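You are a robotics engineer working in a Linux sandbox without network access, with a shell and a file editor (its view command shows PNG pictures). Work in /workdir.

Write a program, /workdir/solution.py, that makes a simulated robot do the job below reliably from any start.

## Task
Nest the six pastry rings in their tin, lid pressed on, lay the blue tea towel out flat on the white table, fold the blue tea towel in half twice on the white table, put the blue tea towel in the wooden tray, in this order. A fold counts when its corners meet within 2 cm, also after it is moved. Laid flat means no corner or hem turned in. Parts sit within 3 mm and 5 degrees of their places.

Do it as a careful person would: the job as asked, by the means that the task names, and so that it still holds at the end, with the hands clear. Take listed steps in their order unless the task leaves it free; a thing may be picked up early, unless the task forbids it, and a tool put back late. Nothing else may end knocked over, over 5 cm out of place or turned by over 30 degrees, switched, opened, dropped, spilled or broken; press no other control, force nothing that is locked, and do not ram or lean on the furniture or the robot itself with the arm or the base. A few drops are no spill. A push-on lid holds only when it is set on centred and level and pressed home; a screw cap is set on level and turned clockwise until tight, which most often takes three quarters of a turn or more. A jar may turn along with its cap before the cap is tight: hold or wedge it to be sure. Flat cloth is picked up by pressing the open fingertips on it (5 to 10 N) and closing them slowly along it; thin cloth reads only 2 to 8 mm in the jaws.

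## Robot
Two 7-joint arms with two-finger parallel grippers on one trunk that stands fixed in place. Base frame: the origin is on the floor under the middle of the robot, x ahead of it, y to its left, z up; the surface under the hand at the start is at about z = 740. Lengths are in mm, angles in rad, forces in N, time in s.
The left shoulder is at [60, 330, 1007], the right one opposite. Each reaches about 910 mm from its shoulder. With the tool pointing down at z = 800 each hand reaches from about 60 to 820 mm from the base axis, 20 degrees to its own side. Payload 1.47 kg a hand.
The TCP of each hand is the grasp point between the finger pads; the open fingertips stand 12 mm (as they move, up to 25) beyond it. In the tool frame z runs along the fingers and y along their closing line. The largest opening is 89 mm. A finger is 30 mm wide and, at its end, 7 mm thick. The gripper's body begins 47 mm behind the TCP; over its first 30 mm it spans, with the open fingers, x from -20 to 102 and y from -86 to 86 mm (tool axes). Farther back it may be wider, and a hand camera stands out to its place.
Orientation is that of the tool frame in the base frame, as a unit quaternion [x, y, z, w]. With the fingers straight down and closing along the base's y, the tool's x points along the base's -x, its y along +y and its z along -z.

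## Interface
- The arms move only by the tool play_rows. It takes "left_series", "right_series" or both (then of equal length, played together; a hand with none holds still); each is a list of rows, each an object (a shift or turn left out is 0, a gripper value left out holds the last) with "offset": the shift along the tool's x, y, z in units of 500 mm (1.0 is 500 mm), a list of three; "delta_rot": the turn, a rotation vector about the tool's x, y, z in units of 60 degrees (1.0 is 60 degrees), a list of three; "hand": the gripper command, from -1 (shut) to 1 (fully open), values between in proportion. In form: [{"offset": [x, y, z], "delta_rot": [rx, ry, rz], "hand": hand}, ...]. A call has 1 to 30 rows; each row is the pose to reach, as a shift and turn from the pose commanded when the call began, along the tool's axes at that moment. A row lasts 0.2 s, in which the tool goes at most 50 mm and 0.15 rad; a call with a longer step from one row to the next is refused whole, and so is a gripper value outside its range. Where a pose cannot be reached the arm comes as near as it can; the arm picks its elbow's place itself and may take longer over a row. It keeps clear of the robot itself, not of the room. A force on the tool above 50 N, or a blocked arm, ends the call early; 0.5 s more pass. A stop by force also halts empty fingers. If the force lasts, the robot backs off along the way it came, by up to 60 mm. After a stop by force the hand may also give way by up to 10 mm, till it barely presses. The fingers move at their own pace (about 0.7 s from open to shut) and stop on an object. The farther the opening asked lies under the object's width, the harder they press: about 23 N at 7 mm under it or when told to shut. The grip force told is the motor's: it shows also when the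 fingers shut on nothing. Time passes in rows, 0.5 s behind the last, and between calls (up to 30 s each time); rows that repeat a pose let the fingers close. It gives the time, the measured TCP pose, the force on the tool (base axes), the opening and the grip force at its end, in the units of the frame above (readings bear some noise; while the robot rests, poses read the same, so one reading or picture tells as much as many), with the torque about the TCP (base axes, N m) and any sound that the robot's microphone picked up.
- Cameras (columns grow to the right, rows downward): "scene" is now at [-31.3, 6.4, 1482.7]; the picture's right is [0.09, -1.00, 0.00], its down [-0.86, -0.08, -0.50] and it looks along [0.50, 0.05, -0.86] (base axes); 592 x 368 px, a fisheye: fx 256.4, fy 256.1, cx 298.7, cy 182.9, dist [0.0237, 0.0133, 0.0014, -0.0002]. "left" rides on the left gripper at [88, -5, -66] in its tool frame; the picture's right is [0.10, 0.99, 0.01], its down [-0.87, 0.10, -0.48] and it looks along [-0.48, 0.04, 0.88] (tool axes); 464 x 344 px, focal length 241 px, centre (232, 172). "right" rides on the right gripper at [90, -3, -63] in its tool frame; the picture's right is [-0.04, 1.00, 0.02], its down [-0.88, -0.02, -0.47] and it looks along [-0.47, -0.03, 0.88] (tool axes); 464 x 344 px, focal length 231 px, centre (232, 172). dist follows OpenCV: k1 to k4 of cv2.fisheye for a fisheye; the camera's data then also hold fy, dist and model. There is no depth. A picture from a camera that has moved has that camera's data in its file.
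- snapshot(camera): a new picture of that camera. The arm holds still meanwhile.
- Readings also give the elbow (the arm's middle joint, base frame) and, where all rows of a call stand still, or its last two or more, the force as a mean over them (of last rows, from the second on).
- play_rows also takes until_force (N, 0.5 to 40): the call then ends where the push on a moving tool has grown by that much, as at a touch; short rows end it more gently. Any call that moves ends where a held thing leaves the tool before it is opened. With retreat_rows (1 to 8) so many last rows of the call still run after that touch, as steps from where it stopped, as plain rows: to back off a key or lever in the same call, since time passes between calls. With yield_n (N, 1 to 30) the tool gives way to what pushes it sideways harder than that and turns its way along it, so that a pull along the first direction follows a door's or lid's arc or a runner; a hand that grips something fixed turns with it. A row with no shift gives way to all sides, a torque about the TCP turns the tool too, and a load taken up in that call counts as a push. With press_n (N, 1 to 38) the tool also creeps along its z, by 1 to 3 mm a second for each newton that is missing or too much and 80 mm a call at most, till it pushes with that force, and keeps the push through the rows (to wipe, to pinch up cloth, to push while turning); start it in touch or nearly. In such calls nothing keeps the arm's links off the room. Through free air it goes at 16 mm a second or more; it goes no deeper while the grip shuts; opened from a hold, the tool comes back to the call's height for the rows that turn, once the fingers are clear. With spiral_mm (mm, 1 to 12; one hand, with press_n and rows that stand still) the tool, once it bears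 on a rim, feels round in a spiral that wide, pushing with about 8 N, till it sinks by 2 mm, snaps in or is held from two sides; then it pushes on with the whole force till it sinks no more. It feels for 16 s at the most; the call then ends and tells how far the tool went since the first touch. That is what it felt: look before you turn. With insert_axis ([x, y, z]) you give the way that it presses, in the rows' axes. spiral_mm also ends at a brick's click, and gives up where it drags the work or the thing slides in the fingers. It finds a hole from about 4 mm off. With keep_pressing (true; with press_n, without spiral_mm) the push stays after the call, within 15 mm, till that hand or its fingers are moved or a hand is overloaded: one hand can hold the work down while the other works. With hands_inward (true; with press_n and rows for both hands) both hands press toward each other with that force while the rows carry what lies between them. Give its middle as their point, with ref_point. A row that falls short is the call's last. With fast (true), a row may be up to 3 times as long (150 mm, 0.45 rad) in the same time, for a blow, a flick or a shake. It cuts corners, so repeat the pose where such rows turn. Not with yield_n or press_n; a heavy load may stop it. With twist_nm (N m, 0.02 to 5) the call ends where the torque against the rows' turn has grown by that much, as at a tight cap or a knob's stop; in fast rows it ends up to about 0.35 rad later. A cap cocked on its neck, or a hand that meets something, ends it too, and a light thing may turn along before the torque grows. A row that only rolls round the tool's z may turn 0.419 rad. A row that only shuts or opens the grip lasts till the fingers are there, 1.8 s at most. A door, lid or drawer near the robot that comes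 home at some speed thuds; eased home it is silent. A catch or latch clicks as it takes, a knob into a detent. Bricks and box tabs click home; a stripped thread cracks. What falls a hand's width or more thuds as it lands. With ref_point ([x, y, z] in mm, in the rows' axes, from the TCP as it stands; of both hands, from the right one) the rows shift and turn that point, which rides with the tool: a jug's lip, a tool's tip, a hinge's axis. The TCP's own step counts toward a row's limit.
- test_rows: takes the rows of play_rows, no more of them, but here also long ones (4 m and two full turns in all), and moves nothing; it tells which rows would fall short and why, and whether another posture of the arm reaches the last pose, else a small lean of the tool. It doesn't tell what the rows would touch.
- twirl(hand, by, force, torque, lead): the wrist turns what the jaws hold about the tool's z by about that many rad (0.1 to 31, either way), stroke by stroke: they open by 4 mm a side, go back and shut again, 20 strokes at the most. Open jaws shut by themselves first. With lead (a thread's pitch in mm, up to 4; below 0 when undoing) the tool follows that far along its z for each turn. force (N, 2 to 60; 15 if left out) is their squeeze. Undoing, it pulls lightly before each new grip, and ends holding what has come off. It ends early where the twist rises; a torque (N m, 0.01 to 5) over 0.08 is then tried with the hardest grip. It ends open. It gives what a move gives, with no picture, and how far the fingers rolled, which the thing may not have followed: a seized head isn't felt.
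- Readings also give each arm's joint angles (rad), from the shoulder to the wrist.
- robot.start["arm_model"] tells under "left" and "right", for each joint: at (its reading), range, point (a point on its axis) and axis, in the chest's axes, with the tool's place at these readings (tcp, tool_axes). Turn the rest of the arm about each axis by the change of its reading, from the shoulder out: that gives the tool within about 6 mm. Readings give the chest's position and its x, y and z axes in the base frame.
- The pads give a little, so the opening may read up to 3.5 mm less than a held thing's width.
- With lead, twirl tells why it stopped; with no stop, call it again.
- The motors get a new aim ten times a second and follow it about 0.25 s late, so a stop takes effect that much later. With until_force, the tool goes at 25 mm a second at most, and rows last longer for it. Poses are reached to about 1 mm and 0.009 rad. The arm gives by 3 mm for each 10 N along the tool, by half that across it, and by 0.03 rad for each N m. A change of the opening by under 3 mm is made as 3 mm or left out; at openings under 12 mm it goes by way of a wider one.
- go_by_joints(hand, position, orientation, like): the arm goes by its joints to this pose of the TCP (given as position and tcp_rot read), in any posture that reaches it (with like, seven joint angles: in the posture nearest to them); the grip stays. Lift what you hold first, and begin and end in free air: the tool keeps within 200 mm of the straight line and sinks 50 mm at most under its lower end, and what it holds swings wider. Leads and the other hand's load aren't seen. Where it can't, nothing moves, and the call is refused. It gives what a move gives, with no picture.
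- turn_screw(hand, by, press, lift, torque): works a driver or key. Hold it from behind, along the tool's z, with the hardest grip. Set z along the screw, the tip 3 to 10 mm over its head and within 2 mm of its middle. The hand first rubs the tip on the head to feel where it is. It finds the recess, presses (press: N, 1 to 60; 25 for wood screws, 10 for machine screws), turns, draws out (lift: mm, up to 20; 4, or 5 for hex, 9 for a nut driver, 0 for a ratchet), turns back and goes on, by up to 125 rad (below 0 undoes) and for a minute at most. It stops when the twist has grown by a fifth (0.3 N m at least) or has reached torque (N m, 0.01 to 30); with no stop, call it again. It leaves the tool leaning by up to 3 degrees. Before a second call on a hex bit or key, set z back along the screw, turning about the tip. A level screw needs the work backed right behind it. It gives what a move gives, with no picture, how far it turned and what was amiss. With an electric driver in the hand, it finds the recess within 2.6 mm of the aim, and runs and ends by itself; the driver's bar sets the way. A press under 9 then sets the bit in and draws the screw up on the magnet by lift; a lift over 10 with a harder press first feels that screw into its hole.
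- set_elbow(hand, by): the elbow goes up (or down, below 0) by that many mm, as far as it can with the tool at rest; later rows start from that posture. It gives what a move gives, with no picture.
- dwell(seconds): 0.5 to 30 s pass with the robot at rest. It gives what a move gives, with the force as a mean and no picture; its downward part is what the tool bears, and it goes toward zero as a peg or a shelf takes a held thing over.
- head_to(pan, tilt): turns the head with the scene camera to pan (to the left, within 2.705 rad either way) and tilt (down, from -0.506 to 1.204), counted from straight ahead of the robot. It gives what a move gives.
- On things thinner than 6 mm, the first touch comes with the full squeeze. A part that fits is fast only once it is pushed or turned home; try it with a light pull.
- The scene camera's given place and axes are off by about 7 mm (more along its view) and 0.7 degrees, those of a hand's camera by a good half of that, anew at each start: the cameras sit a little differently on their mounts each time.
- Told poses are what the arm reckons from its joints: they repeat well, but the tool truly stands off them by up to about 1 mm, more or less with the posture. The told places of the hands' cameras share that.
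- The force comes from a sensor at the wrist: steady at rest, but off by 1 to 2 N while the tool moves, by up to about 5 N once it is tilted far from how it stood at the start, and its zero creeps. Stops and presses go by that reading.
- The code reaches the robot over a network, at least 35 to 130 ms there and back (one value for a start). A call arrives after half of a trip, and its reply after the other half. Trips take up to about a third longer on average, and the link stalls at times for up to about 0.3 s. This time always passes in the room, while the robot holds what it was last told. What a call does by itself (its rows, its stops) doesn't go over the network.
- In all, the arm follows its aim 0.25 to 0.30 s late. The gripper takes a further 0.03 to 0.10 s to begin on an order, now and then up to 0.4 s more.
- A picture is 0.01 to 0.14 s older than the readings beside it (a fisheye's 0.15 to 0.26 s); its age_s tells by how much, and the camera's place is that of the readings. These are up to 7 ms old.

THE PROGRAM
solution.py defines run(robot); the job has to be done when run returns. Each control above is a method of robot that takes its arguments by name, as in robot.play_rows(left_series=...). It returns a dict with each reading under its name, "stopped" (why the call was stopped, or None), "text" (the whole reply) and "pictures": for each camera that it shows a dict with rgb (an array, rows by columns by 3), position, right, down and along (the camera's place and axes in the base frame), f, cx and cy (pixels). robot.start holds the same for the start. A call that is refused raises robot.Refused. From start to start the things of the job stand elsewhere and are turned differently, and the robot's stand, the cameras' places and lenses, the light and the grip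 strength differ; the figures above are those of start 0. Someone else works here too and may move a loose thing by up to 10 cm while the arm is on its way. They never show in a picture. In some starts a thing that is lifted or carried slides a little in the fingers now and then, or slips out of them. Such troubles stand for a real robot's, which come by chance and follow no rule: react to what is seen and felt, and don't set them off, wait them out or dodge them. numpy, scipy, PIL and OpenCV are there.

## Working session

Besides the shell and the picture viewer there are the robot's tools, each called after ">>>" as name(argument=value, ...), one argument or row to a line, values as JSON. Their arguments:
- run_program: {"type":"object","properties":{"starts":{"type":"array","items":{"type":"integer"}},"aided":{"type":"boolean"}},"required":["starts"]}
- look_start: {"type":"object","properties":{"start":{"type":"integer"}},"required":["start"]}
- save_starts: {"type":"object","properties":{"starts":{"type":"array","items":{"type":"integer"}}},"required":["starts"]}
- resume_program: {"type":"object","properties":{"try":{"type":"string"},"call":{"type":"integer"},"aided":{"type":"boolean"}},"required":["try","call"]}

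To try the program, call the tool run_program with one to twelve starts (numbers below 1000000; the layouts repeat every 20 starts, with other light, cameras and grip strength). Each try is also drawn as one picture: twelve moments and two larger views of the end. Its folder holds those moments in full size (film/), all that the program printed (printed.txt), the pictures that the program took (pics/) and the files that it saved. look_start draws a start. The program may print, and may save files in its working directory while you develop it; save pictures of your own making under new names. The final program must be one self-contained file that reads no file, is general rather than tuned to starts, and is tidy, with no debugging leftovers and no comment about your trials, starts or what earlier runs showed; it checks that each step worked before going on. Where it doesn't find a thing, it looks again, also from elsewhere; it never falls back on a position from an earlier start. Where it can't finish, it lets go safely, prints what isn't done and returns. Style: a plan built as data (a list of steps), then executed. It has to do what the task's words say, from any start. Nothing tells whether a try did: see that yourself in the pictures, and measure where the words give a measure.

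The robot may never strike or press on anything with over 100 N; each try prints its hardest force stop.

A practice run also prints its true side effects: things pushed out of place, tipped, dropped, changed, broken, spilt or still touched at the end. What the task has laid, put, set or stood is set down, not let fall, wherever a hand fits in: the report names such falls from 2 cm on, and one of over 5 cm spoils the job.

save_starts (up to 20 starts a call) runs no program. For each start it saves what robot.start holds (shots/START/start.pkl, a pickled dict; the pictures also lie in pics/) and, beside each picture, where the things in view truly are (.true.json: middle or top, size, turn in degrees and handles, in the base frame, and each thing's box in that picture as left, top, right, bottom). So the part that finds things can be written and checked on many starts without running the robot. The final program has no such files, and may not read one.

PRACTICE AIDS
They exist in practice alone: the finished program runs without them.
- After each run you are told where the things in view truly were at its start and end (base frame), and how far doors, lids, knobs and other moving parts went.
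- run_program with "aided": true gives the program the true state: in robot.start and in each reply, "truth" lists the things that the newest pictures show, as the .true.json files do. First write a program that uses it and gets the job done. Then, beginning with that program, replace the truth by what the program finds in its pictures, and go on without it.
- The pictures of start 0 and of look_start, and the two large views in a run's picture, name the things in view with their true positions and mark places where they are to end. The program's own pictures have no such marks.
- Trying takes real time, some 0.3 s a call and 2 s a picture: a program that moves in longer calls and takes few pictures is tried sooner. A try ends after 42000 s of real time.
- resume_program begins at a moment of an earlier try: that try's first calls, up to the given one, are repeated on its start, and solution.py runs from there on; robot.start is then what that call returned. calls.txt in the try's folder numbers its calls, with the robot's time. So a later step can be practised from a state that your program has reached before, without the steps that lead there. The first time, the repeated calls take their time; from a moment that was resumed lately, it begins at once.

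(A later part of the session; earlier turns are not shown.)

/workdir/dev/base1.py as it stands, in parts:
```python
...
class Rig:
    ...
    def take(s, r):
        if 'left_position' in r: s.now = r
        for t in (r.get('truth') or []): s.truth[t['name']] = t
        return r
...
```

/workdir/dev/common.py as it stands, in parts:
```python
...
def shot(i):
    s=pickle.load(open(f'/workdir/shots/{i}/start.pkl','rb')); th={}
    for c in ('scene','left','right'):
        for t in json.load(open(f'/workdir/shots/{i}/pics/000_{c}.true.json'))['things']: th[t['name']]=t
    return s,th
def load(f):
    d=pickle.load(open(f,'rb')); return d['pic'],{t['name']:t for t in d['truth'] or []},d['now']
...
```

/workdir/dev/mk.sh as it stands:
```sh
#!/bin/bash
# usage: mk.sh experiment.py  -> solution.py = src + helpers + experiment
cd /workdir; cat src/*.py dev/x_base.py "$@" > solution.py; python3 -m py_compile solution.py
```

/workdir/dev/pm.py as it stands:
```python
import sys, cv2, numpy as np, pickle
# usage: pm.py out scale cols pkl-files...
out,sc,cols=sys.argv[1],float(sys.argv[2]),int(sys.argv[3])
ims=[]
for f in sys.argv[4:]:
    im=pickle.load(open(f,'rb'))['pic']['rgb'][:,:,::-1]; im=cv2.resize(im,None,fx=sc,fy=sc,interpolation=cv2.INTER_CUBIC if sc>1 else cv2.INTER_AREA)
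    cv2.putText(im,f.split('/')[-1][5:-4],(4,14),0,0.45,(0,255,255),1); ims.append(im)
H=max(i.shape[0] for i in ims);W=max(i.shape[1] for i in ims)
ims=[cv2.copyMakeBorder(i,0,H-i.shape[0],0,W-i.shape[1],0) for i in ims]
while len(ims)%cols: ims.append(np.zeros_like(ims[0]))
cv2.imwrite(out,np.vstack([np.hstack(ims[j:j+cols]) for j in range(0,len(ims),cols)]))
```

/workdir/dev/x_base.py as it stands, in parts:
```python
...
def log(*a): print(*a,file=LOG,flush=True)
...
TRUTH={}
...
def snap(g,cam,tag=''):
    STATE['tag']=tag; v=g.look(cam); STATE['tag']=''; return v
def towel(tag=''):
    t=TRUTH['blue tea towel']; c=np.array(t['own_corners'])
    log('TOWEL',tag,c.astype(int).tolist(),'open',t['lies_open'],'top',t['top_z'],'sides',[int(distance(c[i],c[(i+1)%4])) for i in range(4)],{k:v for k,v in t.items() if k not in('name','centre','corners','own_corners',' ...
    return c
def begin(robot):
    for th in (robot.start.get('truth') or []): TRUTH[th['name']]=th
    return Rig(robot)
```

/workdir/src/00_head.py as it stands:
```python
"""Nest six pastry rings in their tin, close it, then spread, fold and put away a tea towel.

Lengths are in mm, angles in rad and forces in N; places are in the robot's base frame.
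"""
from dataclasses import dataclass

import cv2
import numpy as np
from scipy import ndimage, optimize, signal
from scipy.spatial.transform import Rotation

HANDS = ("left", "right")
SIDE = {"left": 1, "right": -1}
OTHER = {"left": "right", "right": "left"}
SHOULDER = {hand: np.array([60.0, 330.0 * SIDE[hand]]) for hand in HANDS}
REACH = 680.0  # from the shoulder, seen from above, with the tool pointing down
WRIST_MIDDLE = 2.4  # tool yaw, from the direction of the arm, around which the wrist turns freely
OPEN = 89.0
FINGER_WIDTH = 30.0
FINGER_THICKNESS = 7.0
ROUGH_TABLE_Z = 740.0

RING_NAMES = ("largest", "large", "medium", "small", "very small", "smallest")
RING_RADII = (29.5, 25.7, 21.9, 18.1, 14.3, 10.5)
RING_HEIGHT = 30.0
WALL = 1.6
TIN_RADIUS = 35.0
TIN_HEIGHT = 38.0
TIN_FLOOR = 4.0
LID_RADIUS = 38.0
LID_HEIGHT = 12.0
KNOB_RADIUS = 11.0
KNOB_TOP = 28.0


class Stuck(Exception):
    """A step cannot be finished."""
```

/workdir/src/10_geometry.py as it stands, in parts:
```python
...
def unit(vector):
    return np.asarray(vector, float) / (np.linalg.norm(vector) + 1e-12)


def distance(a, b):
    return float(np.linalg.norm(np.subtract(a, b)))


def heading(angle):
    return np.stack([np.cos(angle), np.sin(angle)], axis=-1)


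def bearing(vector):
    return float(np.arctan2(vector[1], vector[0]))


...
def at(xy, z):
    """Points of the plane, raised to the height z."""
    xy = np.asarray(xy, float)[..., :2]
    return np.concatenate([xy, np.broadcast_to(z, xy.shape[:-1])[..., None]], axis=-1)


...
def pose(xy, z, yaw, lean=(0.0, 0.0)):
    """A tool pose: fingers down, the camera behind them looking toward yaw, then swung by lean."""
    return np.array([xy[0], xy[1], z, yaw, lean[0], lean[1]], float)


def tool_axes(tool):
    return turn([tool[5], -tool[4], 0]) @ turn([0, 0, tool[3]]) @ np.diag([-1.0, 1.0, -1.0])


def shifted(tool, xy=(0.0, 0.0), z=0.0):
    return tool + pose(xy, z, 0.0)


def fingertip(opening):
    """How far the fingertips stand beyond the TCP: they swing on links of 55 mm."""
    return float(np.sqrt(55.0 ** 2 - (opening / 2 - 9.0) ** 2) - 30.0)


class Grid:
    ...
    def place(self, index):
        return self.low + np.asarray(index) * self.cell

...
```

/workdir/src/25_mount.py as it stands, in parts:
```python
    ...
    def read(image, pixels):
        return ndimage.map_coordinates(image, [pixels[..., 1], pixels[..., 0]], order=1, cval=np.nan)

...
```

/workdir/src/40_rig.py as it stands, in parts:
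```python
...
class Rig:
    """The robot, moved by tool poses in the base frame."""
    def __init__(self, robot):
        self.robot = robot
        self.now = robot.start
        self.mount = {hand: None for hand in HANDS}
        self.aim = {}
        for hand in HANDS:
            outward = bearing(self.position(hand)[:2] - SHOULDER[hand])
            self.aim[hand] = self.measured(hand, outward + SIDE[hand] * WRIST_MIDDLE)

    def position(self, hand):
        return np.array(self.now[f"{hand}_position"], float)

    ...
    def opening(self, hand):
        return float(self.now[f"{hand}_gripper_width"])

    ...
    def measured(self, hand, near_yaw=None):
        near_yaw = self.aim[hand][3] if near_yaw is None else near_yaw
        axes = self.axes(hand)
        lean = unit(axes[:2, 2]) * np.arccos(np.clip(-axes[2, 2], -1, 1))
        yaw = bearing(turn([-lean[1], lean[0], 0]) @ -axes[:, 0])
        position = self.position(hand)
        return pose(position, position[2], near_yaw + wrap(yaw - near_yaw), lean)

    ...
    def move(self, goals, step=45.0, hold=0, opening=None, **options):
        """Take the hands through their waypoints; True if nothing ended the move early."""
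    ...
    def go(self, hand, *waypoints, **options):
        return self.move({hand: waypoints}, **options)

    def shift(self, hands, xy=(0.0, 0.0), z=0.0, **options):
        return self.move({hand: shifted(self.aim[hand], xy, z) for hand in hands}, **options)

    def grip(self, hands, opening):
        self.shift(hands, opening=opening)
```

View /workdir/view/a.png

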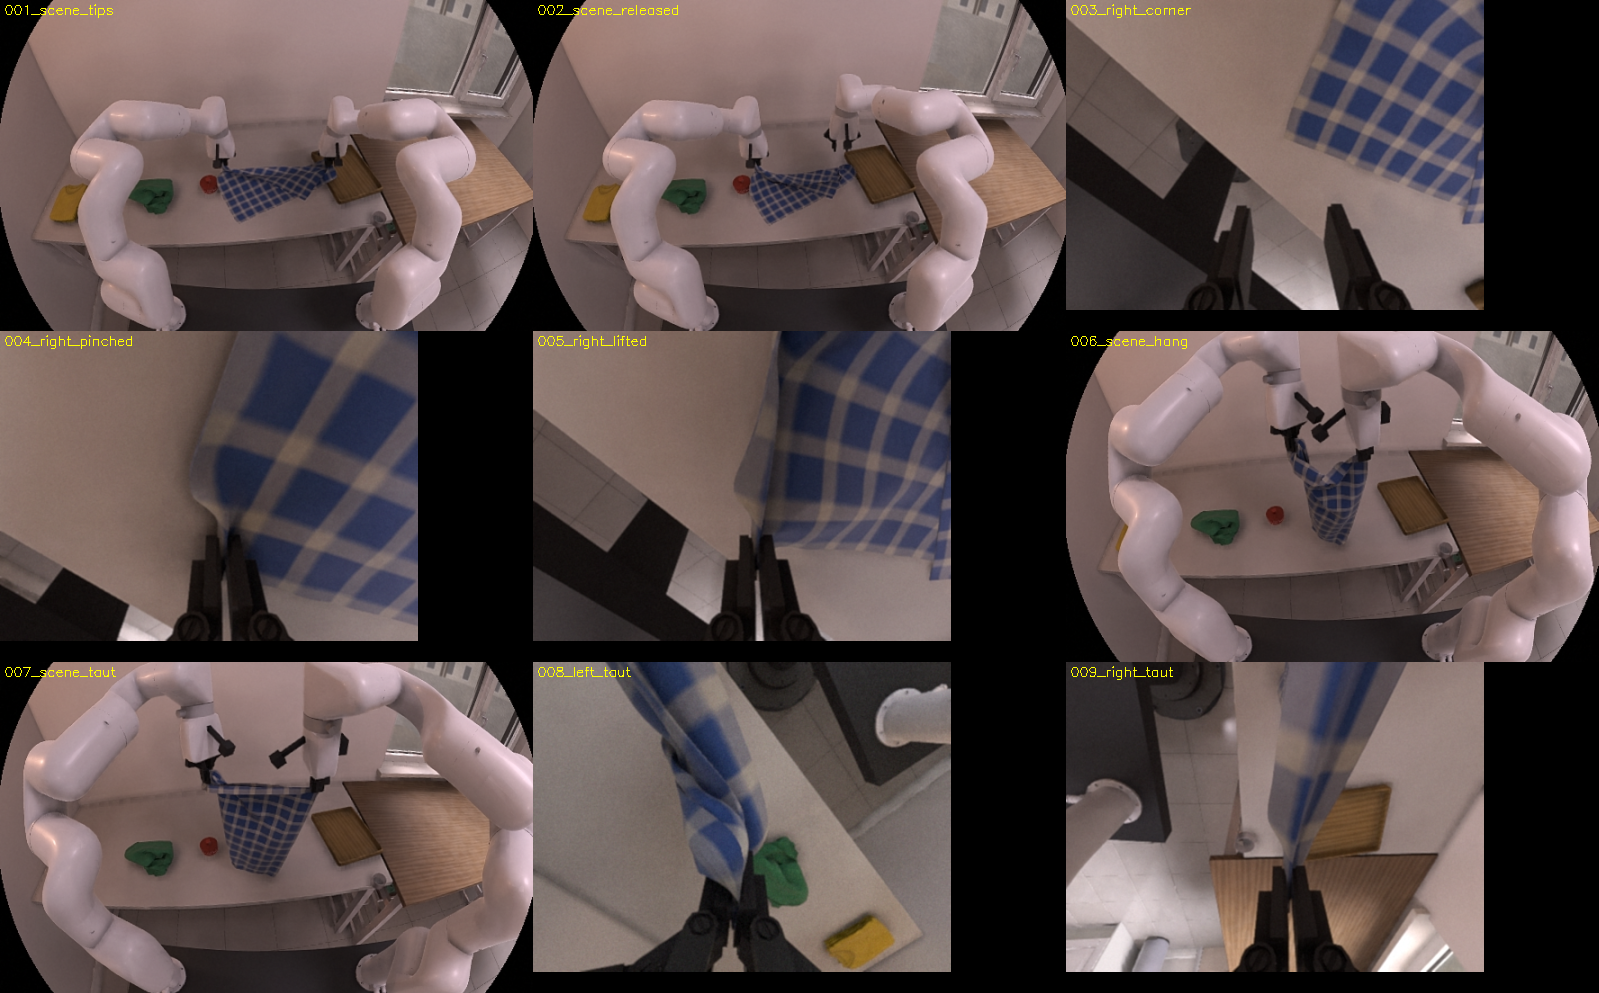

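```bash
cd /workdir; cat > dev/t2.py <<'E'
exec(open('/workdir/dev/common.py').read())
for i in range(20):
    s,th=shot(i)
    if 'white table' not in th: print(i,'no table',[ (k,th[k]['centre'][:2]) for k in th if k in('ring tin','wooden tray')]); continue
    T=th['white table']; a=np.radians(T['yaw']+90); u=heading(a); v=heading(a+np.pi/2); o=np.array(T['top'][:2])-u*337.5
    l=(np.array(th['ring tin']['centre'][:2])-o)@v-38 if 'ring tin' in th else -135
    m=o+v*(l-175)
    print(i,'yaw',T['yaw']+90,'front mid',m.round(),'far reach',round(distance(m+u*470+v*140,SHOULDER['left'])),round(distance(m+u*470-v*140,SHOULDER['right'])),'nearR from L',round(distance(m+u*20-v*140,SHOULDER['left'])))
E
python3 dev/t2.py
cat > dev/x3.py <<'E'
def pinch(g,h,xy,yaw,Z,w=40,lean=(0,0),press=7,n=3):
    g.go(h,pose(xy,Z+100,yaw,lean),opening=w)
    g.go(h,pose(xy,Z+fingertip(w)+4,yaw,lean),step=25)
    g.move({h:g.aim[h]},hold=n,opening=np.linspace(w,0,n+1),press_n=press)
    log('pinched',g.opening(h),g.position(h)[2]-Z)
def tip(xy,z,yaw,lean=(0,0)):
    p=pose(xy,z,yaw,lean); p[:3]-=25*tool_axes(p)[:,2]; return p
def run(robot):
    g=begin(robot); Z=740
    log(g.aim)
    g.move({'left':pose((430,150),Z+380,2.4),'right':pose((430,-115),Z+380,-1.57-0.8)},step=30)
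    g.move({'left':pose((400,150),Z+250,2.4),'right':pose((400,-115),Z+250,-2.4)},step=30)
    g.move({'left':pose((660,150),Z+40,2.4),'right':pose((660,-115),Z+40,-2.4)},step=30)
    g.grip(['left'],50); g.shift(['left'],z=130); snap(g,'left','rel'); snap(g,'scene','rel'); c=towel('rel')
E
sed -i '/^def run/,$d' dev/x3.py; cat >> dev/x3.py <<'E'
def run(robot):
    g=begin(robot); Z=740
    log(g.aim)
    g.grip(['left'],50); g.go('left',pose((350,380),Z+400,0.8))
    g.go('right',pose((480,60),Z+560,-1.57,(0.7,0.7)),hold=3); snap(g,'scene','hang1'); towel('hang1')
    g.go('right',pose((480,70),Z+470,-1.57,(0.3,0.3)),pose((520,-200),Z+270,-1.57),step=30); snap(g,'scene','trail'); c=towel('trail')
    b=unit(g.position('right')[:2]-c[3,:2]); yaw=bearing(b)+np.pi/2
    g.go('left',pose(c[3,:2],Z+150,yaw),hold=1); snap(g,'left','tip')
    pinch(g,'left',c[3,:2]+b*15,yaw,Z,w=40); snap(g,'left','pinched')
    g.shift(['left'],z=80); snap(g,'left','lifted'); towel('lifted')
    g.move({'left':pose((420,220),Z+330,0.0),'right':pose((420,-240),Z+330,-1.57)},step=30)
    g.move({'left':shifted(g.aim['left'],(0,80)),'right':shifted(g.aim['right'],(0,-80))},step=5,until_force=2.0)
    snap(g,'scene','diag'); towel('diag')
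    g.shift(HANDS,(-10,0),-70); g.shift(HANDS,(200,0),-140,step=25); snap(g,'scene','tips'); towel('tips')
    g.go('left',pose((630,150),Z+40,0.0),step=25); g.grip(['left'],40); g.shift(['left'],z=150)
    snap(g,'scene','released'); c=towel('released')
    e=unit(c[1,:2]-c[0,:2]); b=heading(bearing(e)+np.pi/4); yaw=bearing(b)+np.pi/2
    g.go('right',pose(g.aim['right'][:2],Z+120,-0.6))
    g.go('left',pose(c[0,:2],Z+150,yaw),hold=1); snap(g,'left','corner')
    pinch(g,'left',c[0,:2]+b*15,yaw,Z,w=40); snap(g,'left','pinched')
    g.shift(['left'],z=80); towel('lifted')
    g.move({'left':pose((450,100),Z+400,1.57),'right':pose((450,-150),Z+400,-1.57)},step=30,hold=2)
    g.move({'left':shifted(g.aim['left'],(0,80)),'right':shifted(g.aim['right'],(0,-80))},step=5,until_force=2.0)
    snap(g,'scene','taut'); towel('taut')
E
dev/mk.sh dev/x3.py; python3 - <<'E'
exec(open('/workdir/dev/common.py').read())
print(tool_axes(pose((0,0),0,1.57)).round(2), tool_axes(pose((0,0),0,0,(0.5,0))).round(2))
E
```

```text
0 yaw 6.0 front mid [359.  15.] far reach 762 822 nearR from L 561
1 yaw -4.0 front mid [221.  23.] far reach 670 646 nearR from L 480
2 yaw -4.0 front mid [311.   8.] far reach 761 729 nearR from L 532
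3 yaw 5.0 front mid [311. -67.] far reach 739 750 nearR from L 605
4 no table [('ring tin', [588.0, 267.0]), ('wooden tray', [621.0, -318.0])]
5 yaw -4.0 front mid [376. -76.] far reach 849 779 nearR from L 637
6 yaw 3.0 front mid [331. -79.] far reach 773 760 nearR from L 624
7 yaw 4.0 front mid [367.  37.] far reach 776 828 nearR from L 548
8 yaw 0.0 front mid [228. -44.] far reach 680 655 nearR from L 547
9 yaw -5.0 front mid [254. -41.] far reach 727 659 nearR from L 551
10 yaw -7.0 front mid [ 279. -152.] far reach 809 669 nearR from L 662
11 yaw 5.0 front mid [303. -58.] far reach 729 743 nearR from L 593
12 yaw -5.0 front mid [ 365. -108.] far reach 856 762 nearR from L 658
13 yaw -4.0 front mid [300.   2.] far reach 752 717 nearR from L 532
14 yaw -2.0 front mid [327. -56.] far reach 787 741 nearR from L 598
15 yaw 5.0 front mid [248.   3.] far reach 661 709 nearR from L 514
16 yaw 4.0 front mid [291. -77.] far reach 729 725 nearR from L 604
17 yaw 0.0 front mid [282.  40.] far reach 709 730 nearR from L 494
18 yaw 5.0 front mid [269.  46.] far reach 673 743 nearR from L 486
19 yaw 2.0 front mid [306. -47.] far reach 744 738 nearR from L 583
[[-0. -1.  0.]
 [-1.  0.  0.]
 [ 0.  0. -1.]] [[-0.88  0.    0.48]
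 [ 0.    1.    0.  ]
 [-0.48  0.   -0.88]]
```

```bash
cd /workdir; python3 - <<'E'
exec(open('/workdir/dev/common.py').read())
s,th=shot(0)
for h in HANDS:
    m=s['arm_model'][h]
    for k,v in m.items():
        if k=='joints':
            for j in v: print(j)
        else: print(k,v)
import glob
for f in sorted(glob.glob('runs/00[56]_start0/snap*'))[::2]:
    p,t,n=load(f)
    class R: start=n
    g=Rig(R)
    for h in HANDS:
        a=g.aim[h]; print(h[0],a.round(1).tolist(),'rel',round(a[3]-bearing(a[:2]-SHOULDER[h]),2),n[h+'_joint angles'],np.round(n[h+'_elbow']).tolist())
E
```

```text
at [1.40516, -0.83636, -0.74421, 2.12005, -0.53041, 1.68686, -2.35672]
range [[-3.05433, 3.05433], [-2.02458, 2.05949], [-3.05433, 3.05433], [-0.05236, 3.15905], [-3.05433, 3.05433], [-1.65806, 3.10669], [-3.05433, 3.05433]]
point [[60.0, 330.0, 0.0], [60.0, 330.0, 0.0], [24.2, 544.5, 196.4], [63.5, 524.8, 225.0], [326.5, 317.7, 331.1], [326.5, 317.7, 331.1], [380.3, 264.0, 234.1]]
axis [[0.0, 0.0, -1.0], [0.9863, 0.1648, 0.0], [0.1223, -0.732, -0.6702], [0.6507, 0.5691, -0.5028], [-0.7031, 0.7016, -0.1157], [0.7064, 0.7078, -0.0003], [0.0003, 0.0002, 1.0]]
slides [False, False, False, False, False, False, False]
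tcp [380.3, 264.0, 84.3]
tool_axes [[-1.0, -0.0004, 0.0003], [-0.0004, 1.0, -0.0002], [-0.0003, -0.0002, -1.0]]
at [0.40317, -0.01344, 0.07138, 1.83347, 0.00122, 1.32191, -2.66634]
range [[-3.05433, 3.05433], [-2.02458, 2.05949], [-3.05433, 3.05433], [-0.05236, 3.15905], [-3.05433, 3.05433], [-1.65806, 3.10669], [-3.05433, 3.05433]]
point [[60.0, -330.0, 0.0], [60.0, -330.0, 0.0], [56.4, -331.5, 293.0], [103.1, -307.6, 293.7], [415.3, -147.2, 284.3], [415.3, -147.2, 284.3], [482.9, -112.5, 187.3]]
axis [[0.0, 0.0, 1.0], [-0.3924, 0.9198, 0.0], [-0.0123, -0.0053, 0.9999], [-0.4569, 0.8895, -0.001], [0.8621, 0.4426, -0.2467], [-0.4567, 0.8896, 0.0002], [-0.0005, 0.0, -1.0]]
slides [False, False, False, False, False, False, False]
tcp [482.8, -112.5, 37.5]
tool_axes [[-1.0, 0.0009, 0.0005], [0.0009, 1.0, 0.0], [-0.0005, 0.0, -1.0]]
l [330.2, 329.9, 1050.5, 0.5, -0.0, -0.0] rel 0.5 [1.422, -1.265, -0.707, 2.334, -0.71, 1.892, -1.737] [54.0, 600.0, 1133.0]
r [329.7, -400.4, 1049.9, -0.5, -0.0, 0.0] rel -0.24 [0.871, -1.021, -0.672, 2.351, -0.562, 1.679, -2.234] [-62.0, -526.0, 1195.0]
l [704.3, 47.5, 868.5, -0.0, 0.3, -0.1] rel 0.41 [0.349, 0.688, 0.093, 1.456, -0.133, 0.693, -2.642] [271.0, 248.0, 1200.0]
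r [400.1, -429.4, 971.8, -0.5, -0.0, 0.0] rel -0.21 [0.77, -0.665, -0.883, 2.384, -0.522, 1.265, -2.47] [-23.0, -467.0, 1258.0]
l [721.3, 39.1, 864.1, 0.8, 0.3, -0.1] rel 1.21 [0.412, 0.771, 0.007, 1.319, -0.014, 0.754, -1.922] [282.0, 233.0, 1181.0]
r [400.0, -429.5, 971.9, -0.5, -0.0, 0.0] rel -0.21 [0.77, -0.665, -0.883, 2.384, -0.522, 1.264, -2.47] [-23.0, -467.0, 1258.0]
l [560.5, 150.4, 891.1, 0.8, -0.0, -0.0] rel 1.14 [0.319, 0.286, 0.026, 1.901, -0.005, 0.96, -1.995] [186.0, 287.0, 1273.0]
r [537.2, -134.9, 939.6, -0.5, -0.0, 0.0] rel -0.88 [1.182, 0.262, -0.866, 1.901, 0.225, 1.082, -2.421] [138.0, -245.0, 1281.0]
l [560.6, 150.2, 891.0, 0.8, -0.0, -0.0] rel 1.14 [0.319, 0.288, 0.026, 1.901, -0.005, 0.96, -1.995] [186.0, 287.0, 1273.0]
r [542.7, -122.8, 863.2, -0.5, 0.0, 0.0] rel -0.9 [1.112, 0.407, -0.773, 1.96, 0.358, 0.911, -2.487] [160.0, -211.0, 1261.0]
l [522.0, 195.7, 1120.4, 0.0, -0.0, -0.0] rel 0.29 [0.215, 0.035, 0.068, 1.559, 0.002, 1.555, -2.855] [120.0, 313.0, 1298.0]
r [520.6, -245.7, 1119.7, 0.0, -0.0, 0.0] rel -0.17 [0.993, -0.023, -0.805, 1.62, -0.007, 1.539, -2.96] [108.0, -326.0, 1301.0]
l [619.0, 179.5, 858.9, -0.0, -0.0, 0.0] rel 0.26 [0.213, 0.475, 0.058, 1.721, -0.031, 0.948, -2.862] [236.0, 289.0, 1244.0]
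r [639.5, -149.4, 929.8, -0.0, 0.0, -0.0] rel -0.3 [0.454, 0.499, -0.192, 1.484, 0.093, 1.162, -2.892] [231.0, -258.0, 1240.0]
l [619.0, 179.5, 858.9, -0.0, -0.0, 0.0] rel 0.26 [0.213, 0.475, 0.058, 1.721, -0.031, 0.948, -2.862] [236.0, 289.0, 1244.0]
r [418.5, 115.7, 766.2, -2.2, 0.0, -0.0] rel -3.07 [1.176, 0.634, -0.314, 1.803, 0.264, 0.744, -0.243] [157.0, -139.0, 1213.0]
l [470.0, 111.9, 1194.6, 0.9, -0.2, -0.0] rel 1.35 [0.34, 0.202, 0.12, 1.105, 0.07, 1.962, -1.801] [162.0, 287.0, 1283.0]
r [423.5, -64.1, 1198.7, -1.4, 0.1, -0.1] rel -2.0 [1.044, -0.038, -0.318, 1.426, -0.159, 1.714, -1.068] [94.0, -305.0, 1302.0]
l [471.4, 159.8, 1191.9, 0.9, -0.2, -0.0] rel 1.25 [0.272, 0.126, 0.084, 1.211, 0.07, 1.943, -1.906] [144.0, 302.0, 1291.0]
r [423.0, -110.8, 1194.4, -1.4, 0.1, -0.1] rel -1.95 [0.998, -0.141, -0.339, 1.538, -0.162, 1.707, -1.103] [79.0, -333.0, 1304.0]
```

```bash
cd /workdir; cat > src/35_arms.py <<'E'
# ---------------------------------------------------------------- what the arms can do

# A hand as balls in tool axes (x, y, z, radius): fingers, body, camera and wrist.
HAND_BALLS = np.array([(0, 0, 10, 24), (0, 0, -20, 34), (0, 42, -70, 36), (0, -42, -70, 36),
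                       (0, 0, -115, 52), (0, 0, -170, 50), (0, 0, -240, 62),
                       (95, 0, -76, 32), (62, 0, -115, 22)], float)


def clearance(tool, other):
    """The gap between two hands."""
    first, second = (hand[:3] + HAND_BALLS[:, :3] @ tool_axes(hand).T for hand in (tool, other))
    apart = np.linalg.norm(first[:, None] - second, axis=-1)
    return float((apart - HAND_BALLS[:, 3] - HAND_BALLS[:, 3:]).min())


def arm_slack(hand, tool):
    """How much farther the arm could stretch."""
    fingers = tool_axes(tool)[:, 2]
    wrist = tool[:3] - WRIST_LENGTH * fingers - at(SHOULDER[hand], SHOULDER_Z)
    crank = unit(np.cross(fingers, [-wrist[1], wrist[0], 0]))
    return ARM_LENGTH - float(np.linalg.norm(wrist - WRIST_CRANK * crank))


def tips_at(xy, z, yaw, lean=(0.0, 0.0), opening=0.0):
    """The pose that puts the middle between the fingertips at a place."""
    tool = pose(xy, z, yaw, lean)
    tool[:3] -= fingertip(opening) * tool_axes(tool)[:, 2]
    return tool


def reaching(hand, xy, z, yaw, lean=(0.0, 0.0)):
    """Like tips_at, with the fingers leaning outward as far as it takes to get there."""
    outward = unit(np.subtract(xy[:2], SHOULDER[hand]))
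    tools = [tips_at(xy, z, yaw, lean + extra * outward) for extra in np.arange(0, 1.3, 0.025)]
    return max(tools, key=lambda tool: min(arm_slack(hand, tool), 0.0))


def wrist_turn(hand, xy, yaw):
    """How far a yaw turns the wrist from the middle of its range."""
    return abs(SIDE[hand] * (yaw - bearing(np.subtract(xy[:2], SHOULDER[hand]))) - np.pi)


def yaw_choices(hand, xy, yaw, period=np.pi):
    """The yaws that are the same to the jaws and that the wrist can take."""
    yaws = yaw + period * np.arange(-round(12 / period), round(12 / period) + 1)
    return [choice for choice in yaws if wrist_turn(hand, xy, choice) <= WRIST_RANGE]


E
python3 - <<'E'
p='/workdir/src/00_head.py'; s=open(p).read()
s=s.replace('''WRIST_MIDDLE = 2.4  # tool yaw, from the direction of the arm, around which the wrist turns freely
''','''SHOULDER_Z = 1007.0
ARM_LENGTH = 636.0  # from the shoulder to the wrist's bend, a little short of straight
WRIST_CRANK = 76.0
WRIST_LENGTH = 247.0
WRIST_RANGE = 2.85
''')
s=s.replace('WALL = 1.6','WALL = 1.8').replace('TIN_RADIUS = 35.0','TIN_RADIUS = 34.1').replace('TIN_HEIGHT = 38.0','TIN_HEIGHT = 37.0')
open(p,'w').write(s)
p='/workdir/src/40_rig.py'; s=open(p).read()
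s=s.replace('''            self.aim[hand] = self.measured(hand, outward + SIDE[hand] * WRIST_MIDDLE)''','''            wrist = self.now[f"{hand}_joint angles"][-1] + np.pi
            self.aim[hand] = self.measured(hand, outward + SIDE[hand] * wrist)''')
open(p,'w').write(s)
p='/workdir/dev/x_base.py'; s=open(p).read()
s+='''_paths=Rig.paths
def paths(self,goals,step,hold=0):
    P=_paths(self,goals,step,hold); n=len(next(iter(P.values())))
    Q={h:P.get(h,[self.aim[h]]*n) for h in HANDS}
    c=min(clearance(a,b) for a,b in zip(Q['left'],Q['right'])); sl=min(arm_slack(h,t) for h in P for t in P[h])
    if c<25 or sl<-6: log('  ! clearance %.0f slack %.0f'%(c,sl))
    return P
Rig.paths=paths
'''
open(p,'w').write(s)
p='/workdir/dev/x3.py'; s=open(p).read()
s=s.replace("g.go('right',pose(g.aim['right'][:2],Z+120,-0.6))","g.go('right',pose(g.aim['right'][:2],Z+120,-1.57,(0,0.35)))")
s=s.replace("'left':pose((450,100),Z+400,1.57),'right':pose((450,-150),Z+400,-1.57)},step=30,hold=2)","'left':pose((450,105),Z+400,1.3),'right':pose((450,-155),Z+400,-1.8)},step=30,hold=2)")
open(p,'w').write(s)
exec(open('/workdir/dev/common.py').read())
print(clearance(pose((470,112),1194,0.9,(-0.2,0)),pose((423.5,-64),1198.7,-1.4,(0.1,-0.1))))
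print(clearance(pose((400,-140),770,2.0),pose((610,-290),860,-1.57,(0,0.35))),[round(clearance(a,b)) for a,b in zip(np.linspace(pose((400,-140),850,2.0),pose((450,105),1140,1.3),8),np.linspace(pose((610,-290),860,-1.57,(0,0.35)),pose((450,-155),1140,-1.8),8))])
for r in(700,760,800,850,870): print(r,reaching('left',(60+r,330),745,0).round(2),arm_slack('left',reaching('left',(60+r,330),745,0)))
E
dev/mk.sh dev/x3.py; tail -1 runs/006_start0/calls.txt
```

```text
-32.051661130805144
106.77251952564916 [88, 75, 67, 58, 43, 32, 25, 25]
700 [760.   330.   769.26   0.     0.     0.  ] 11.931315949798773
760 [8.1518e+02 3.3000e+02 7.6878e+02 0.0000e+00 2.0000e-01 0.0000e+00] 4.275699500335463
800 [8.5111e+02 3.3000e+02 7.6757e+02 0.0000e+00 3.7000e-01 0.0000e+00] 4.962199498435325
850 [8.9581e+02 3.3000e+02 7.6467e+02 0.0000e+00 6.2000e-01 0.0000e+00] 0.4339214178561406
870 [9.126e+02 3.300e+02 7.619e+02 0.000e+00 8.000e-01 0.000e+00] 0.6085806236161488
223 269.4 s snapshot
```

>>> resume_program(
  try="006_start0",
  call=223,
  aided=true,
)

```text
start 0: the program ran to its end; ended at 325 s after 35 calls; force stops 1, the hardest at 52 N; side effects: blue towel is still touched; picture: runs/007_start0/film.png
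truly, at the start (base frame, mm): smallest pastry ring middle [458.0, 148.0, 755.0], turned -138.0 degrees; very small pastry ring middle [397.0, -103.0, 755.0], turned -126.0 degrees; small pastry ring middle [386.0, 46.0, 755.0], turned -3.0 degrees; medium pastry ring middle [412.0, 328.0, 755.0], turned 118.0 degrees; large pastry ring middle [631.0, 111.0, 755.0], turned 9.0 degrees; largest pastry ring middle [502.0, -196.0, 755.0], turned -89.0 degrees; tin lid middle [428.0, 243.0, 754.0], turned -159.0 degrees; blue tea towel middle [645.0, -49.0, 764.0], its own corners [[736.0, 48.0, 741.0], [753.0, -44.0, 741.0], [528.0, -127.0, 741.0], [679.0, -43.0, 780.0]], 19% lying open; white table top [662.0, 359.0, 740.0], turned -84.0 degrees; linen tray top [658.0, -350.0, 746.0], turned -75.0 degrees; ring tin middle [581.0, 253.0, 759.0], turned -68.0 degrees; wooden tray middle [658.0, -350.0, 755.0], turned -75.0 degrees; green t-shirt middle [535.0, 528.0, 768.0], its own corners (two of the hem, then the upper outer ends) [[592.0, 475.0, 742.0], [501.0, 503.0, 741.0], [592.0, 593.0, 741.0], [580.0, 549.0, 777.0]], the middle of its top edge [569.0, 556.0, 769.0], 22% lying open
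truly, at the end (base frame, mm): largest pastry ring middle [400.0, -429.0, 755.0], turned -90.0 degrees; tin lid middle [583.0, 251.0, 784.0], turned -158.0 degrees; blue tea towel middle [474.0, -19.0, 913.0], its own corners [[450.0, 134.0, 1116.0], [449.0, -184.0, 1115.0], [347.0, -74.0, 741.0], [542.0, 72.0, 779.0]], 23% lying open; white table top [662.0, 359.0, 740.0], turned -84.0 degrees; linen tray top [658.0, -350.0, 746.0], turned -75.0 degrees; ring tin middle [583.0, 251.0, 759.0], turned -68.0 degrees
```

```bash
cd /workdir; grep -v snap runs/007_start0/log.txt | cut -c1-200; python3 dev/pm.py view/a.png 0.8 4 runs/007_start0/snap_*
```

```text
{'left': array([ 4.71800000e+02,  1.59500000e+02,  1.19230000e+03,  8.58233403e-01,
       -1.54788760e-01, -2.24113180e-02]), 'right': array([ 4.23000000e+02, -1.10700000e+02,  1.19450000e+03, -1.40204371e+00,
        9.27894933e-02, -7.30813696e-02])}
  #1 play 1  t=271 real 5.4    ('l', [472.0, 159.6, 1192.0], [0.4, 0.1, 0.0], 50.0)
  #2 play 6  t=273 real 8.5    ('l', [350.3, 379.9, 1139.4], [0.2, 0.0, 0.0], 50.0)
  #3 play 11  t=276 real 9.9    ('r', [479.4, 59.7, 1300.6], [-1.9, 0.8, 2.1], 2.9)
TOWEL hang1 [[445, 42, 1038], [494, 75, 1286], [526, 52, 860], [555, 95, 768]] open 0.13 top 1308.0 sides [254, 427, 105, 296] {}
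  #5 play 17  t=280 real 15.2    ('r', [520.4, -200.2, 1009.4], [0.1, 0.2, -0.4], 2.9)
TOWEL trail [[437, -96, 758], [520, -200, 985], [498, 34, 741], [584, 125, 751]] open 0.36 top 999.0 sides [263, 338, 125, 265] {}
  #7 play 11  t=284 real 14.9    ('l', [583.4, 126.1, 890.6], [0.5, 0.0, -0.1], 50.0)
  #9 play 2  t=285 real 4.0    ('l', [580.6, 111.2, 840.7], [0.3, 0.0, 0.2], 40.0)
  #10 play 3  t=287 real 5.3    ('l', [580.8, 111.6, 768.6], [0.4, 0.1, 0.1], 40.0)
  #11 play 4 {'press_n': 7} t=290 real 12.0    ('l', [581.8, 110.2, 766.3], [0.9, -1.4, 5.8], 2.5)
pinched 2.5 26.299999999999955
  #13 play 2  t=292 real 6.2    ('l', [580.7, 110.8, 841.6], [0.2, 0.0, 0.0], 2.5)
TOWEL lifted [[456, -91, 756], [520, -200, 985], [498, 51, 741], [579, 111, 831]] open 0.38 top 999.0 sides [261, 350, 135, 248] {}
  #15 play 10  t=295 real 9.4    ('l', [420.1, 220.8, 1070.0], [0.2, -0.2, -0.2], 2.5) ('r', [420.6, -239.4, 1069.3], [0.4, 0.2, -0.4], 2.9)
  #16 play 16 {'until_force': 2.0} t=298 real 10.2 l changed by as much as was asked; the commanded pose now lies on the    ('l', [420.3, 265.2, 1069.4], [0.1, -1.7, -0.1], 2.5) ('r', [420.6, -285.3, 
TOWEL diag [[388, -63, 839], [420, -286, 1045], [407, 74, 808], [419, 265, 1059]] open 0.22 top 1059.0 sides [305, 431, 315, 396] {}
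  #18 play 2  t=299 real 4.1    ('l', [409.8, 265.4, 999.6], [0.0, -1.9, 0.1], 2.5) ('r', [410.9, -284.6, 999.1], [0.3, 1.7, -0.4], 2.9)
  #19 play 10  t=302 real 9.9    ('l', [611.0, 265.1, 859.8], [0.3, -1.3, 0.4], 2.5) ('r', [611.7, -284.4, 860.4], [0.2, 1.7, -0.2], 2.9)
TOWEL tips [[449, -63, 743], [611, -285, 835], [410, 63, 741], [609, 266, 848]] open 0.46 top 850.0 sides [289, 412, 303, 380] {}
  #21 play 6  t=304 real 7.2    ('l', [630.1, 149.8, 780.5], [0.4, 0.0, 0.4], 2.5)
  #22 play 1  t=305 real 4.6    ('l', [629.7, 150.2, 780.0], [0.2, -0.1, 0.4], 40.3)
  #23 play 4  t=306 real 5.2    ('l', [629.4, 150.3, 930.5], [0.4, 0.0, 0.3], 40.3)
TOWEL released [[437, -81, 742], [611, -285, 835], [412, 52, 741], [631, 128, 770]] open 0.52 top 849.0 sides [283, 402, 233, 286] {}
  #25 play 3  t=308 real 4.5    ('r', [611.3, -285.4, 860.7], [-0.5, -0.7, 0.9], 2.9)
  #26 play 13  t=311 real 10.9    ('l', [436.5, -80.9, 890.2], [0.2, 0.0, 0.0], 40.3)
  #28 play 2  t=312 real 3.8    ('l', [452.7, -82.3, 840.7], [0.2, -0.2, 0.6], 40.3)
  #29 play 3  t=314 real 6.4    ('l', [451.8, -81.9, 769.5], [0.2, 0.0, 0.3], 40.3)
  #30 play 4 {'press_n': 7} t=318 real 11.4    ('l', [453.7, -83.2, 766.4], [0.7, 0.9, 7.5], 1.4)
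pinched 1.4 26.399999999999977
  #32 play 2  t=319 real 5.6    ('l', [451.8, -82.0, 841.7], [0.3, -0.1, 0.2], 1.4)
TOWEL lifted [[451, -82, 816], [611, -276, 837], [411, 53, 741], [642, 131, 768]] open 0.51 top 855.0 sides [252, 396, 245, 290] {}
  #33 play 14  t=322 real 14.7    ('l', [449.8, 105.6, 1140.0], [0.2, 0.0, 0.1], 1.4) ('r', [450.1, -154.8, 1140.1], [0.0, 0.2, -0.6], 2.9)
  #34 play 16 {'until_force': 2.0} t=325 real 8.7 l changed by as much as was asked; the commanded pose now lies on the    ('l', [450.3, 134.4, 1140.7], [0.3, -1.1, 0.0], 1.4) ('r', [449.7, -184.0, 11
TOWEL taut [[450, 134, 1116], [449, -184, 1115], [347, -74, 741], [542, 72, 778]] open 0.23 top 1129.0 sides [318, 402, 246, 355] {}
```

View /workdir/view/a.png

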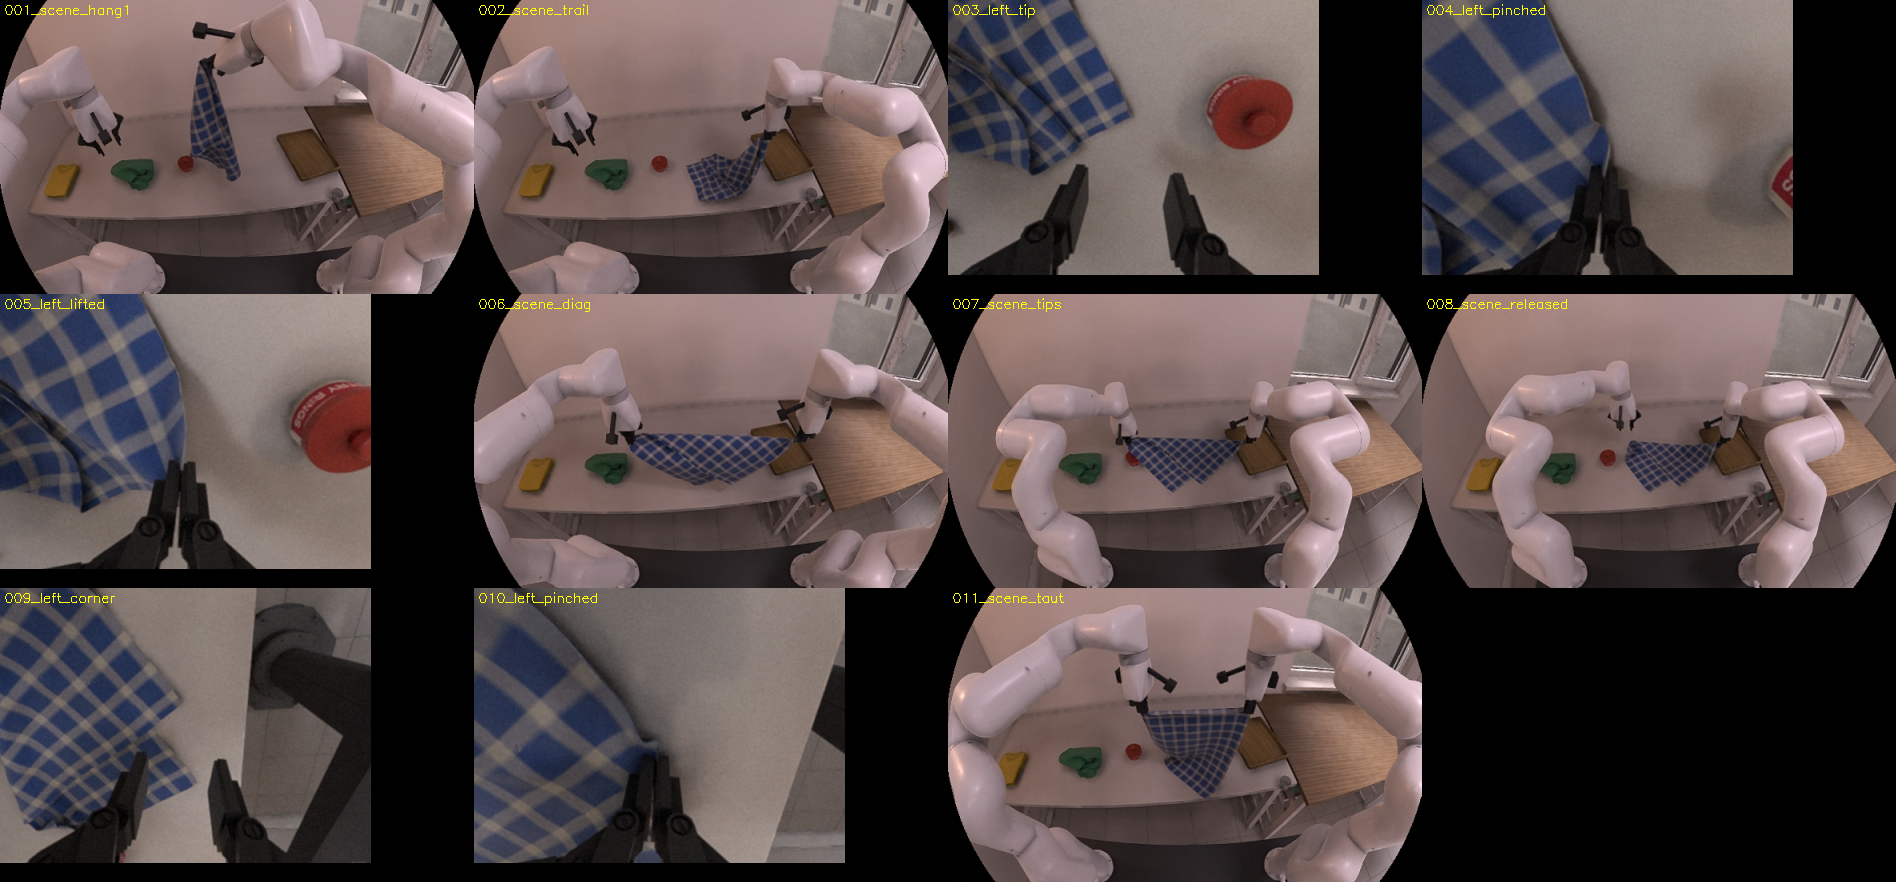

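```bash
cd /workdir; sed '/^def run/,$d' dev/x3.py > dev/x4.py; cat >> dev/x4.py <<'E'
def near_yaw(h,xy,yaw,want): return min(yaw_choices(h,xy,yaw),key=lambda y:abs(y-want))
def run(robot):
    g=begin(robot); Z=740; a=np.radians(6); u=heading(a); v=heading(a+np.pi/2); o=np.array([363,-26.])
    def both(depth,h,turned,half=157,lean=0.0): return {k:reaching(k,o+u*depth+v*half*SIDE[k],Z+h,a+SIDE[k]*turned,u*lean) for k in HANDS}
    def seq(*ps): return {k:[p[k] for p in ps] for k in HANDS}
    g.move(seq(both(60,480,1.57),both(-40,480,1.57)),step=30,hold=3); snap(g,'scene','hang'); towel('hang')
    g.move(seq(both(-40,250,1.57),both(150,100,1.8),both(380,40,2.36),both(470,14,2.36)),step=30); snap(g,'scene','laid'); towel('laid')
    g.grip(HANDS,24); g.move(seq(both(485,40,2.36,172),both(400,150,1.57,172))); snap(g,'left','laid'); snap(g,'right','laid')
    g.move(both(20,130,0.785,160),opening=40); snap(g,'scene','flat'); snap(g,'left','near'); c=towel('flat')[:,:2]
    N={'left':c[3],'right':c[2]}; e=unit(c[0]+c[1]-c[2]-c[3]); a=bearing(e); u=heading(a); v=heading(a+np.pi/2); o=(c[2]+c[3])/2
    P={k:pose(N[k]+17*heading(a-SIDE[k]*0.785),Z+fingertip(40)+4,a+SIDE[k]*0.785) for k in HANDS}
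    g.move(P,step=30)
    g.move(dict(g.aim),hold=3,opening=np.linspace(40,0,4),press_n=7)
    g.shift(HANDS,z=30)
    g.move(seq(both(-10,150,1.2),both(-10,290,1.57),both(20,235,1.57)),step=30); snap(g,'scene','pulled'); snap(g,'left','pulled'); c=towel('pulled')[:,:2]
    o=(c[0]+c[1])/2; v=unit(c[0]-c[1]); a=bearing(v)-np.pi/2; u=heading(a); half=distance(c[0],c[1])/2-2
    g.move(seq(both(-170,200,1.8,half),both(-100,130,2.1,half),both(-50,70,2.36,half)),step=25); snap(g,'left','before'); towel('before')
    g.move(seq(both(0,12,2.36,half)),step=15); snap(g,'left','at'); towel('at')
    g.grip(HANDS,24); g.move(seq(both(15,35,2.36,half+15),both(0,130,1.57,half+15))); snap(g,'left','fold1'); snap(g,'right','fold1'); c=towel('fold1')[:,:2]
    log(TRUTH['blue tea towel'])
E
dev/mk.sh dev/x4.py; tail -1 runs/007_start0/calls.txt
```

```text
258 324.7 s snapshot
```

>>> resume_program(
  try="007_start0",
  call=258,
  aided=true,
)

```text
start 0: the program ran to its end; ended at 367 s after 26 calls; force stops 1, the hardest at 52 N; side effects: blue towel on the floor; picture: runs/008_start0/film.png
truly, at the start (base frame, mm): smallest pastry ring middle [458.0, 148.0, 755.0], turned -138.0 degrees; very small pastry ring middle [397.0, -103.0, 755.0], turned -126.0 degrees; small pastry ring middle [386.0, 46.0, 755.0], turned -3.0 degrees; medium pastry ring middle [412.0, 328.0, 755.0], turned 118.0 degrees; large pastry ring middle [631.0, 111.0, 755.0], turned 9.0 degrees; largest pastry ring middle [502.0, -196.0, 755.0], turned -89.0 degrees; tin lid middle [428.0, 243.0, 754.0], turned -159.0 degrees; blue tea towel middle [645.0, -49.0, 764.0], its own corners [[736.0, 48.0, 741.0], [753.0, -44.0, 741.0], [528.0, -127.0, 741.0], [679.0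, -43.0, 780.0]], 19% lying open; white table top [662.0, 359.0, 740.0], turned -84.0 degrees; linen tray top [658.0, -350.0, 746.0], turned -75.0 degrees; ring tin middle [581.0, 253.0, 759.0], turned -68.0 degrees; wooden tray middle [658.0, -350.0, 755.0], turned -75.0 degrees; green t-shirt middle [535.0, 528.0, 768.0], its own corners (two of the hem, then the upper outer ends) [[592.0, 475.0, 742.0], [501.0, 503.0, 741.0], [592.0, 593.0, 741.0], [580.0, 549.0, 777.0]], the middle of its top edge [569.0, 556.0, 769.0], 22% lying open
truly, at the end (base frame, mm): largest pastry ring middle [400.0, -429.0, 755.0], turned -90.0 degrees; tin lid middle [583.0, 251.0, 784.0], turned -158.0 degrees; blue tea towel middle [333.0, -60.0, 13.0], its own corners [[355.0, 72.0, 58.0], [277.0, -195.0, 10.0], [370.0, -209.0, 1.0], [286.0, 80.0, 2.0]], 21% lying open; white table top [662.0, 359.0, 740.0], turned -84.0 degrees; linen tray top [658.0, -350.0, 746.0], turned -75.0 degrees; ring tin middle [583.0, 251.0, 759.0], turned -68.0 degrees; wooden tray middle [658.0, -350.0, 755.0], turned -75.0 degrees
```

```bash
cd /workdir; grep -v snap runs/008_start0/log.txt | cut -c1-330; python3 dev/pm.py view/a.png 0.8 4 runs/008_start0/snap_*
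```

```text
  #1 play 11  t=328 real 9.3    ('l', [306.5, 125.5, 1244.1], [0.4, -0.5, -0.2], 1.1) ('r', [339.6, -186.1, 1244.3], [0.2, 0.6, -0.9], 2.9)
TOWEL hang [[306, 125, 1219], [340, -187, 1220], [368, -190, 778], [343, 125, 768]] open 0.08 top 1234.0 sides [313, 442, 316, 452] {}
  #3 play 28  t=333 real 16.4 stopped in row 21 (left hand): the held thing left the tool; th   ('l', [588.7, 158.0, 839.2], [0.2, 0.2, 0.1], 0.0) ('r', [622.8, -156.9, 840.2], [-0.4, 0.1, -0.7], 2.9)
TOWEL laid [[569, 140, 744], [623, -157, 816], [377, -284, 598], [331, 19, 520]] open 0.57 top 830.0 sides [310, 352, 316, 348] {}
  #5 play 1  t=334 real 2.7    ('l', [588.8, 157.9, 839.3], [0.1, 0.1, 0.0], 24.1) ('r', [622.7, -156.9, 840.2], [0.1, 0.2, -0.5], 24.1)
  #6 play 13  t=337 real 5.5    ('l', [741.6, 187.4, 913.1], [0.0, 0.2, -0.4], 24.1) ('r', [775.0, -155.8, 913.1], [0.0, 0.5, -0.7], 24.1)
  #9 play 9  t=341 real 1.9    ('l', [366.1, 135.5, 894.4], [0.3, 0.1, -0.1], 40.0) ('r', [400.5, -182.9, 894.3], [0.3, 0.2, -0.5], 40.0)
TOWEL flat [[355, 72, 58], [277, -195, 10], [370, -209, 1], [286, 80, 2]] open 0.21 top 58.0 sides [282, 94, 300, 89] {}
  #12 play 22  t=346 real 2.8  REACH  ('l', [301.2, 105.4, 802.5], [0.3, 0.0, 0.1], 40.0) ('r', [369.3, -207.9, 807.5], [0.2, 0.2, -0.6], 40.0)
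  #13 play 4 {'press_n': 7} t=348 real 1.2    ('l', [301.3, 105.7, 793.7], [0.4, 0.0, 0.2], 0.0) ('r', [369.4, -207.4, 798.2], [0.1, 0.1, -0.5], 0.0)
  #14 play 1  t=349 real 1.0    ('l', [301.4, 104.9, 824.7], [0.3, 0.0, 0.0], 0.0) ('r', [369.3, -207.5, 827.5], [0.2, 0.1, -0.6], 0.0)
  ! clearance -60 slack 36
  #15 play 20  t=351 real 1.9 2 N (the readings are from after the stop) (hand on the other arm); th REACH  ('l', [304.3, -27.7, 860.4], [0.0, 1.1, -0.2], 0.0) ('r', [380.3, -83.5, 864.0], [0.3, -0.3, -0.6], 0.0)
TOWEL pulled [[355, 72, 58], [277, -195, 10], [370, -209, 1], [286, 80, 2]] open 0.21 top 58.0 sides [282, 94, 300, 89] {}
  ! clearance -43 slack 286
  #18 play 18  t=356 real 2.9    ('l', [232.9, 65.5, 929.8], [0.1, 0.0, 0.1], 0.0) ('r', [207.9, -121.9, 927.7], [0.1, -0.1, -0.5], 0.0)
  #19 play 18  t=361 real 3.3    ('l', [306.1, 84.4, 833.8], [0.1, -0.1, 0.1], 0.0) ('r', [228.1, -177.5, 835.0], [0.3, 0.2, -0.5], 0.0)
TOWEL before [[355, 72, 58], [277, -195, 10], [370, -209, 1], [286, 80, 2]] open 0.21 top 58.0 sides [282, 94, 300, 89] {}
  #21 play 6  t=363 real 1.3    ('l', [354.6, 70.7, 776.0], [0.1, -0.1, 0.0], 0.0) ('r', [276.5, -193.5, 776.8], [0.1, 0.2, -0.6], 0.0)
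TOWEL at [[355, 72, 58], [277, -195, 10], [370, -209, 1], [286, 80, 2]] open 0.21 top 58.0 sides [282, 94, 300, 89] {}
  #23 play 1  t=365 real 0.8    ('l', [354.2, 70.7, 776.0], [0.2, 0.2, 0.1], 24.1) ('r', [276.2, -193.5, 776.9], [0.1, 0.2, -0.7], 24.1)
  #24 play 8  t=367 real 1.4    ('l', [357.6, 84.2, 894.3], [0.3, -0.2, 0.0], 24.1) ('r', [270.9, -206.2, 895.5], [0.1, 0.1, -0.6], 24.1)
TOWEL fold1 [[355, 72, 58], [277, -195, 10], [370, -209, 1], [286, 80, 2]] open 0.21 top 58.0 sides [282, 94, 300, 89] {}
{'name': 'blue tea towel', 'centre': [333.0, -60.0, 13.0], 'corners': [[251.0, -210.0, 1.0], [383.0, -204.0, 10.0], [363.0, 99.0, 1.0], [286.0, 80.0, 2.0]], 'top_z': 58.0, 'own_corners': [[355.0, 72.0, 58.0], [277.0, -195.0, 10.0], [370.0, -209.0, 1.0], [286.0, 80.0, 2.0]], 'lies_open': 0.21}
```

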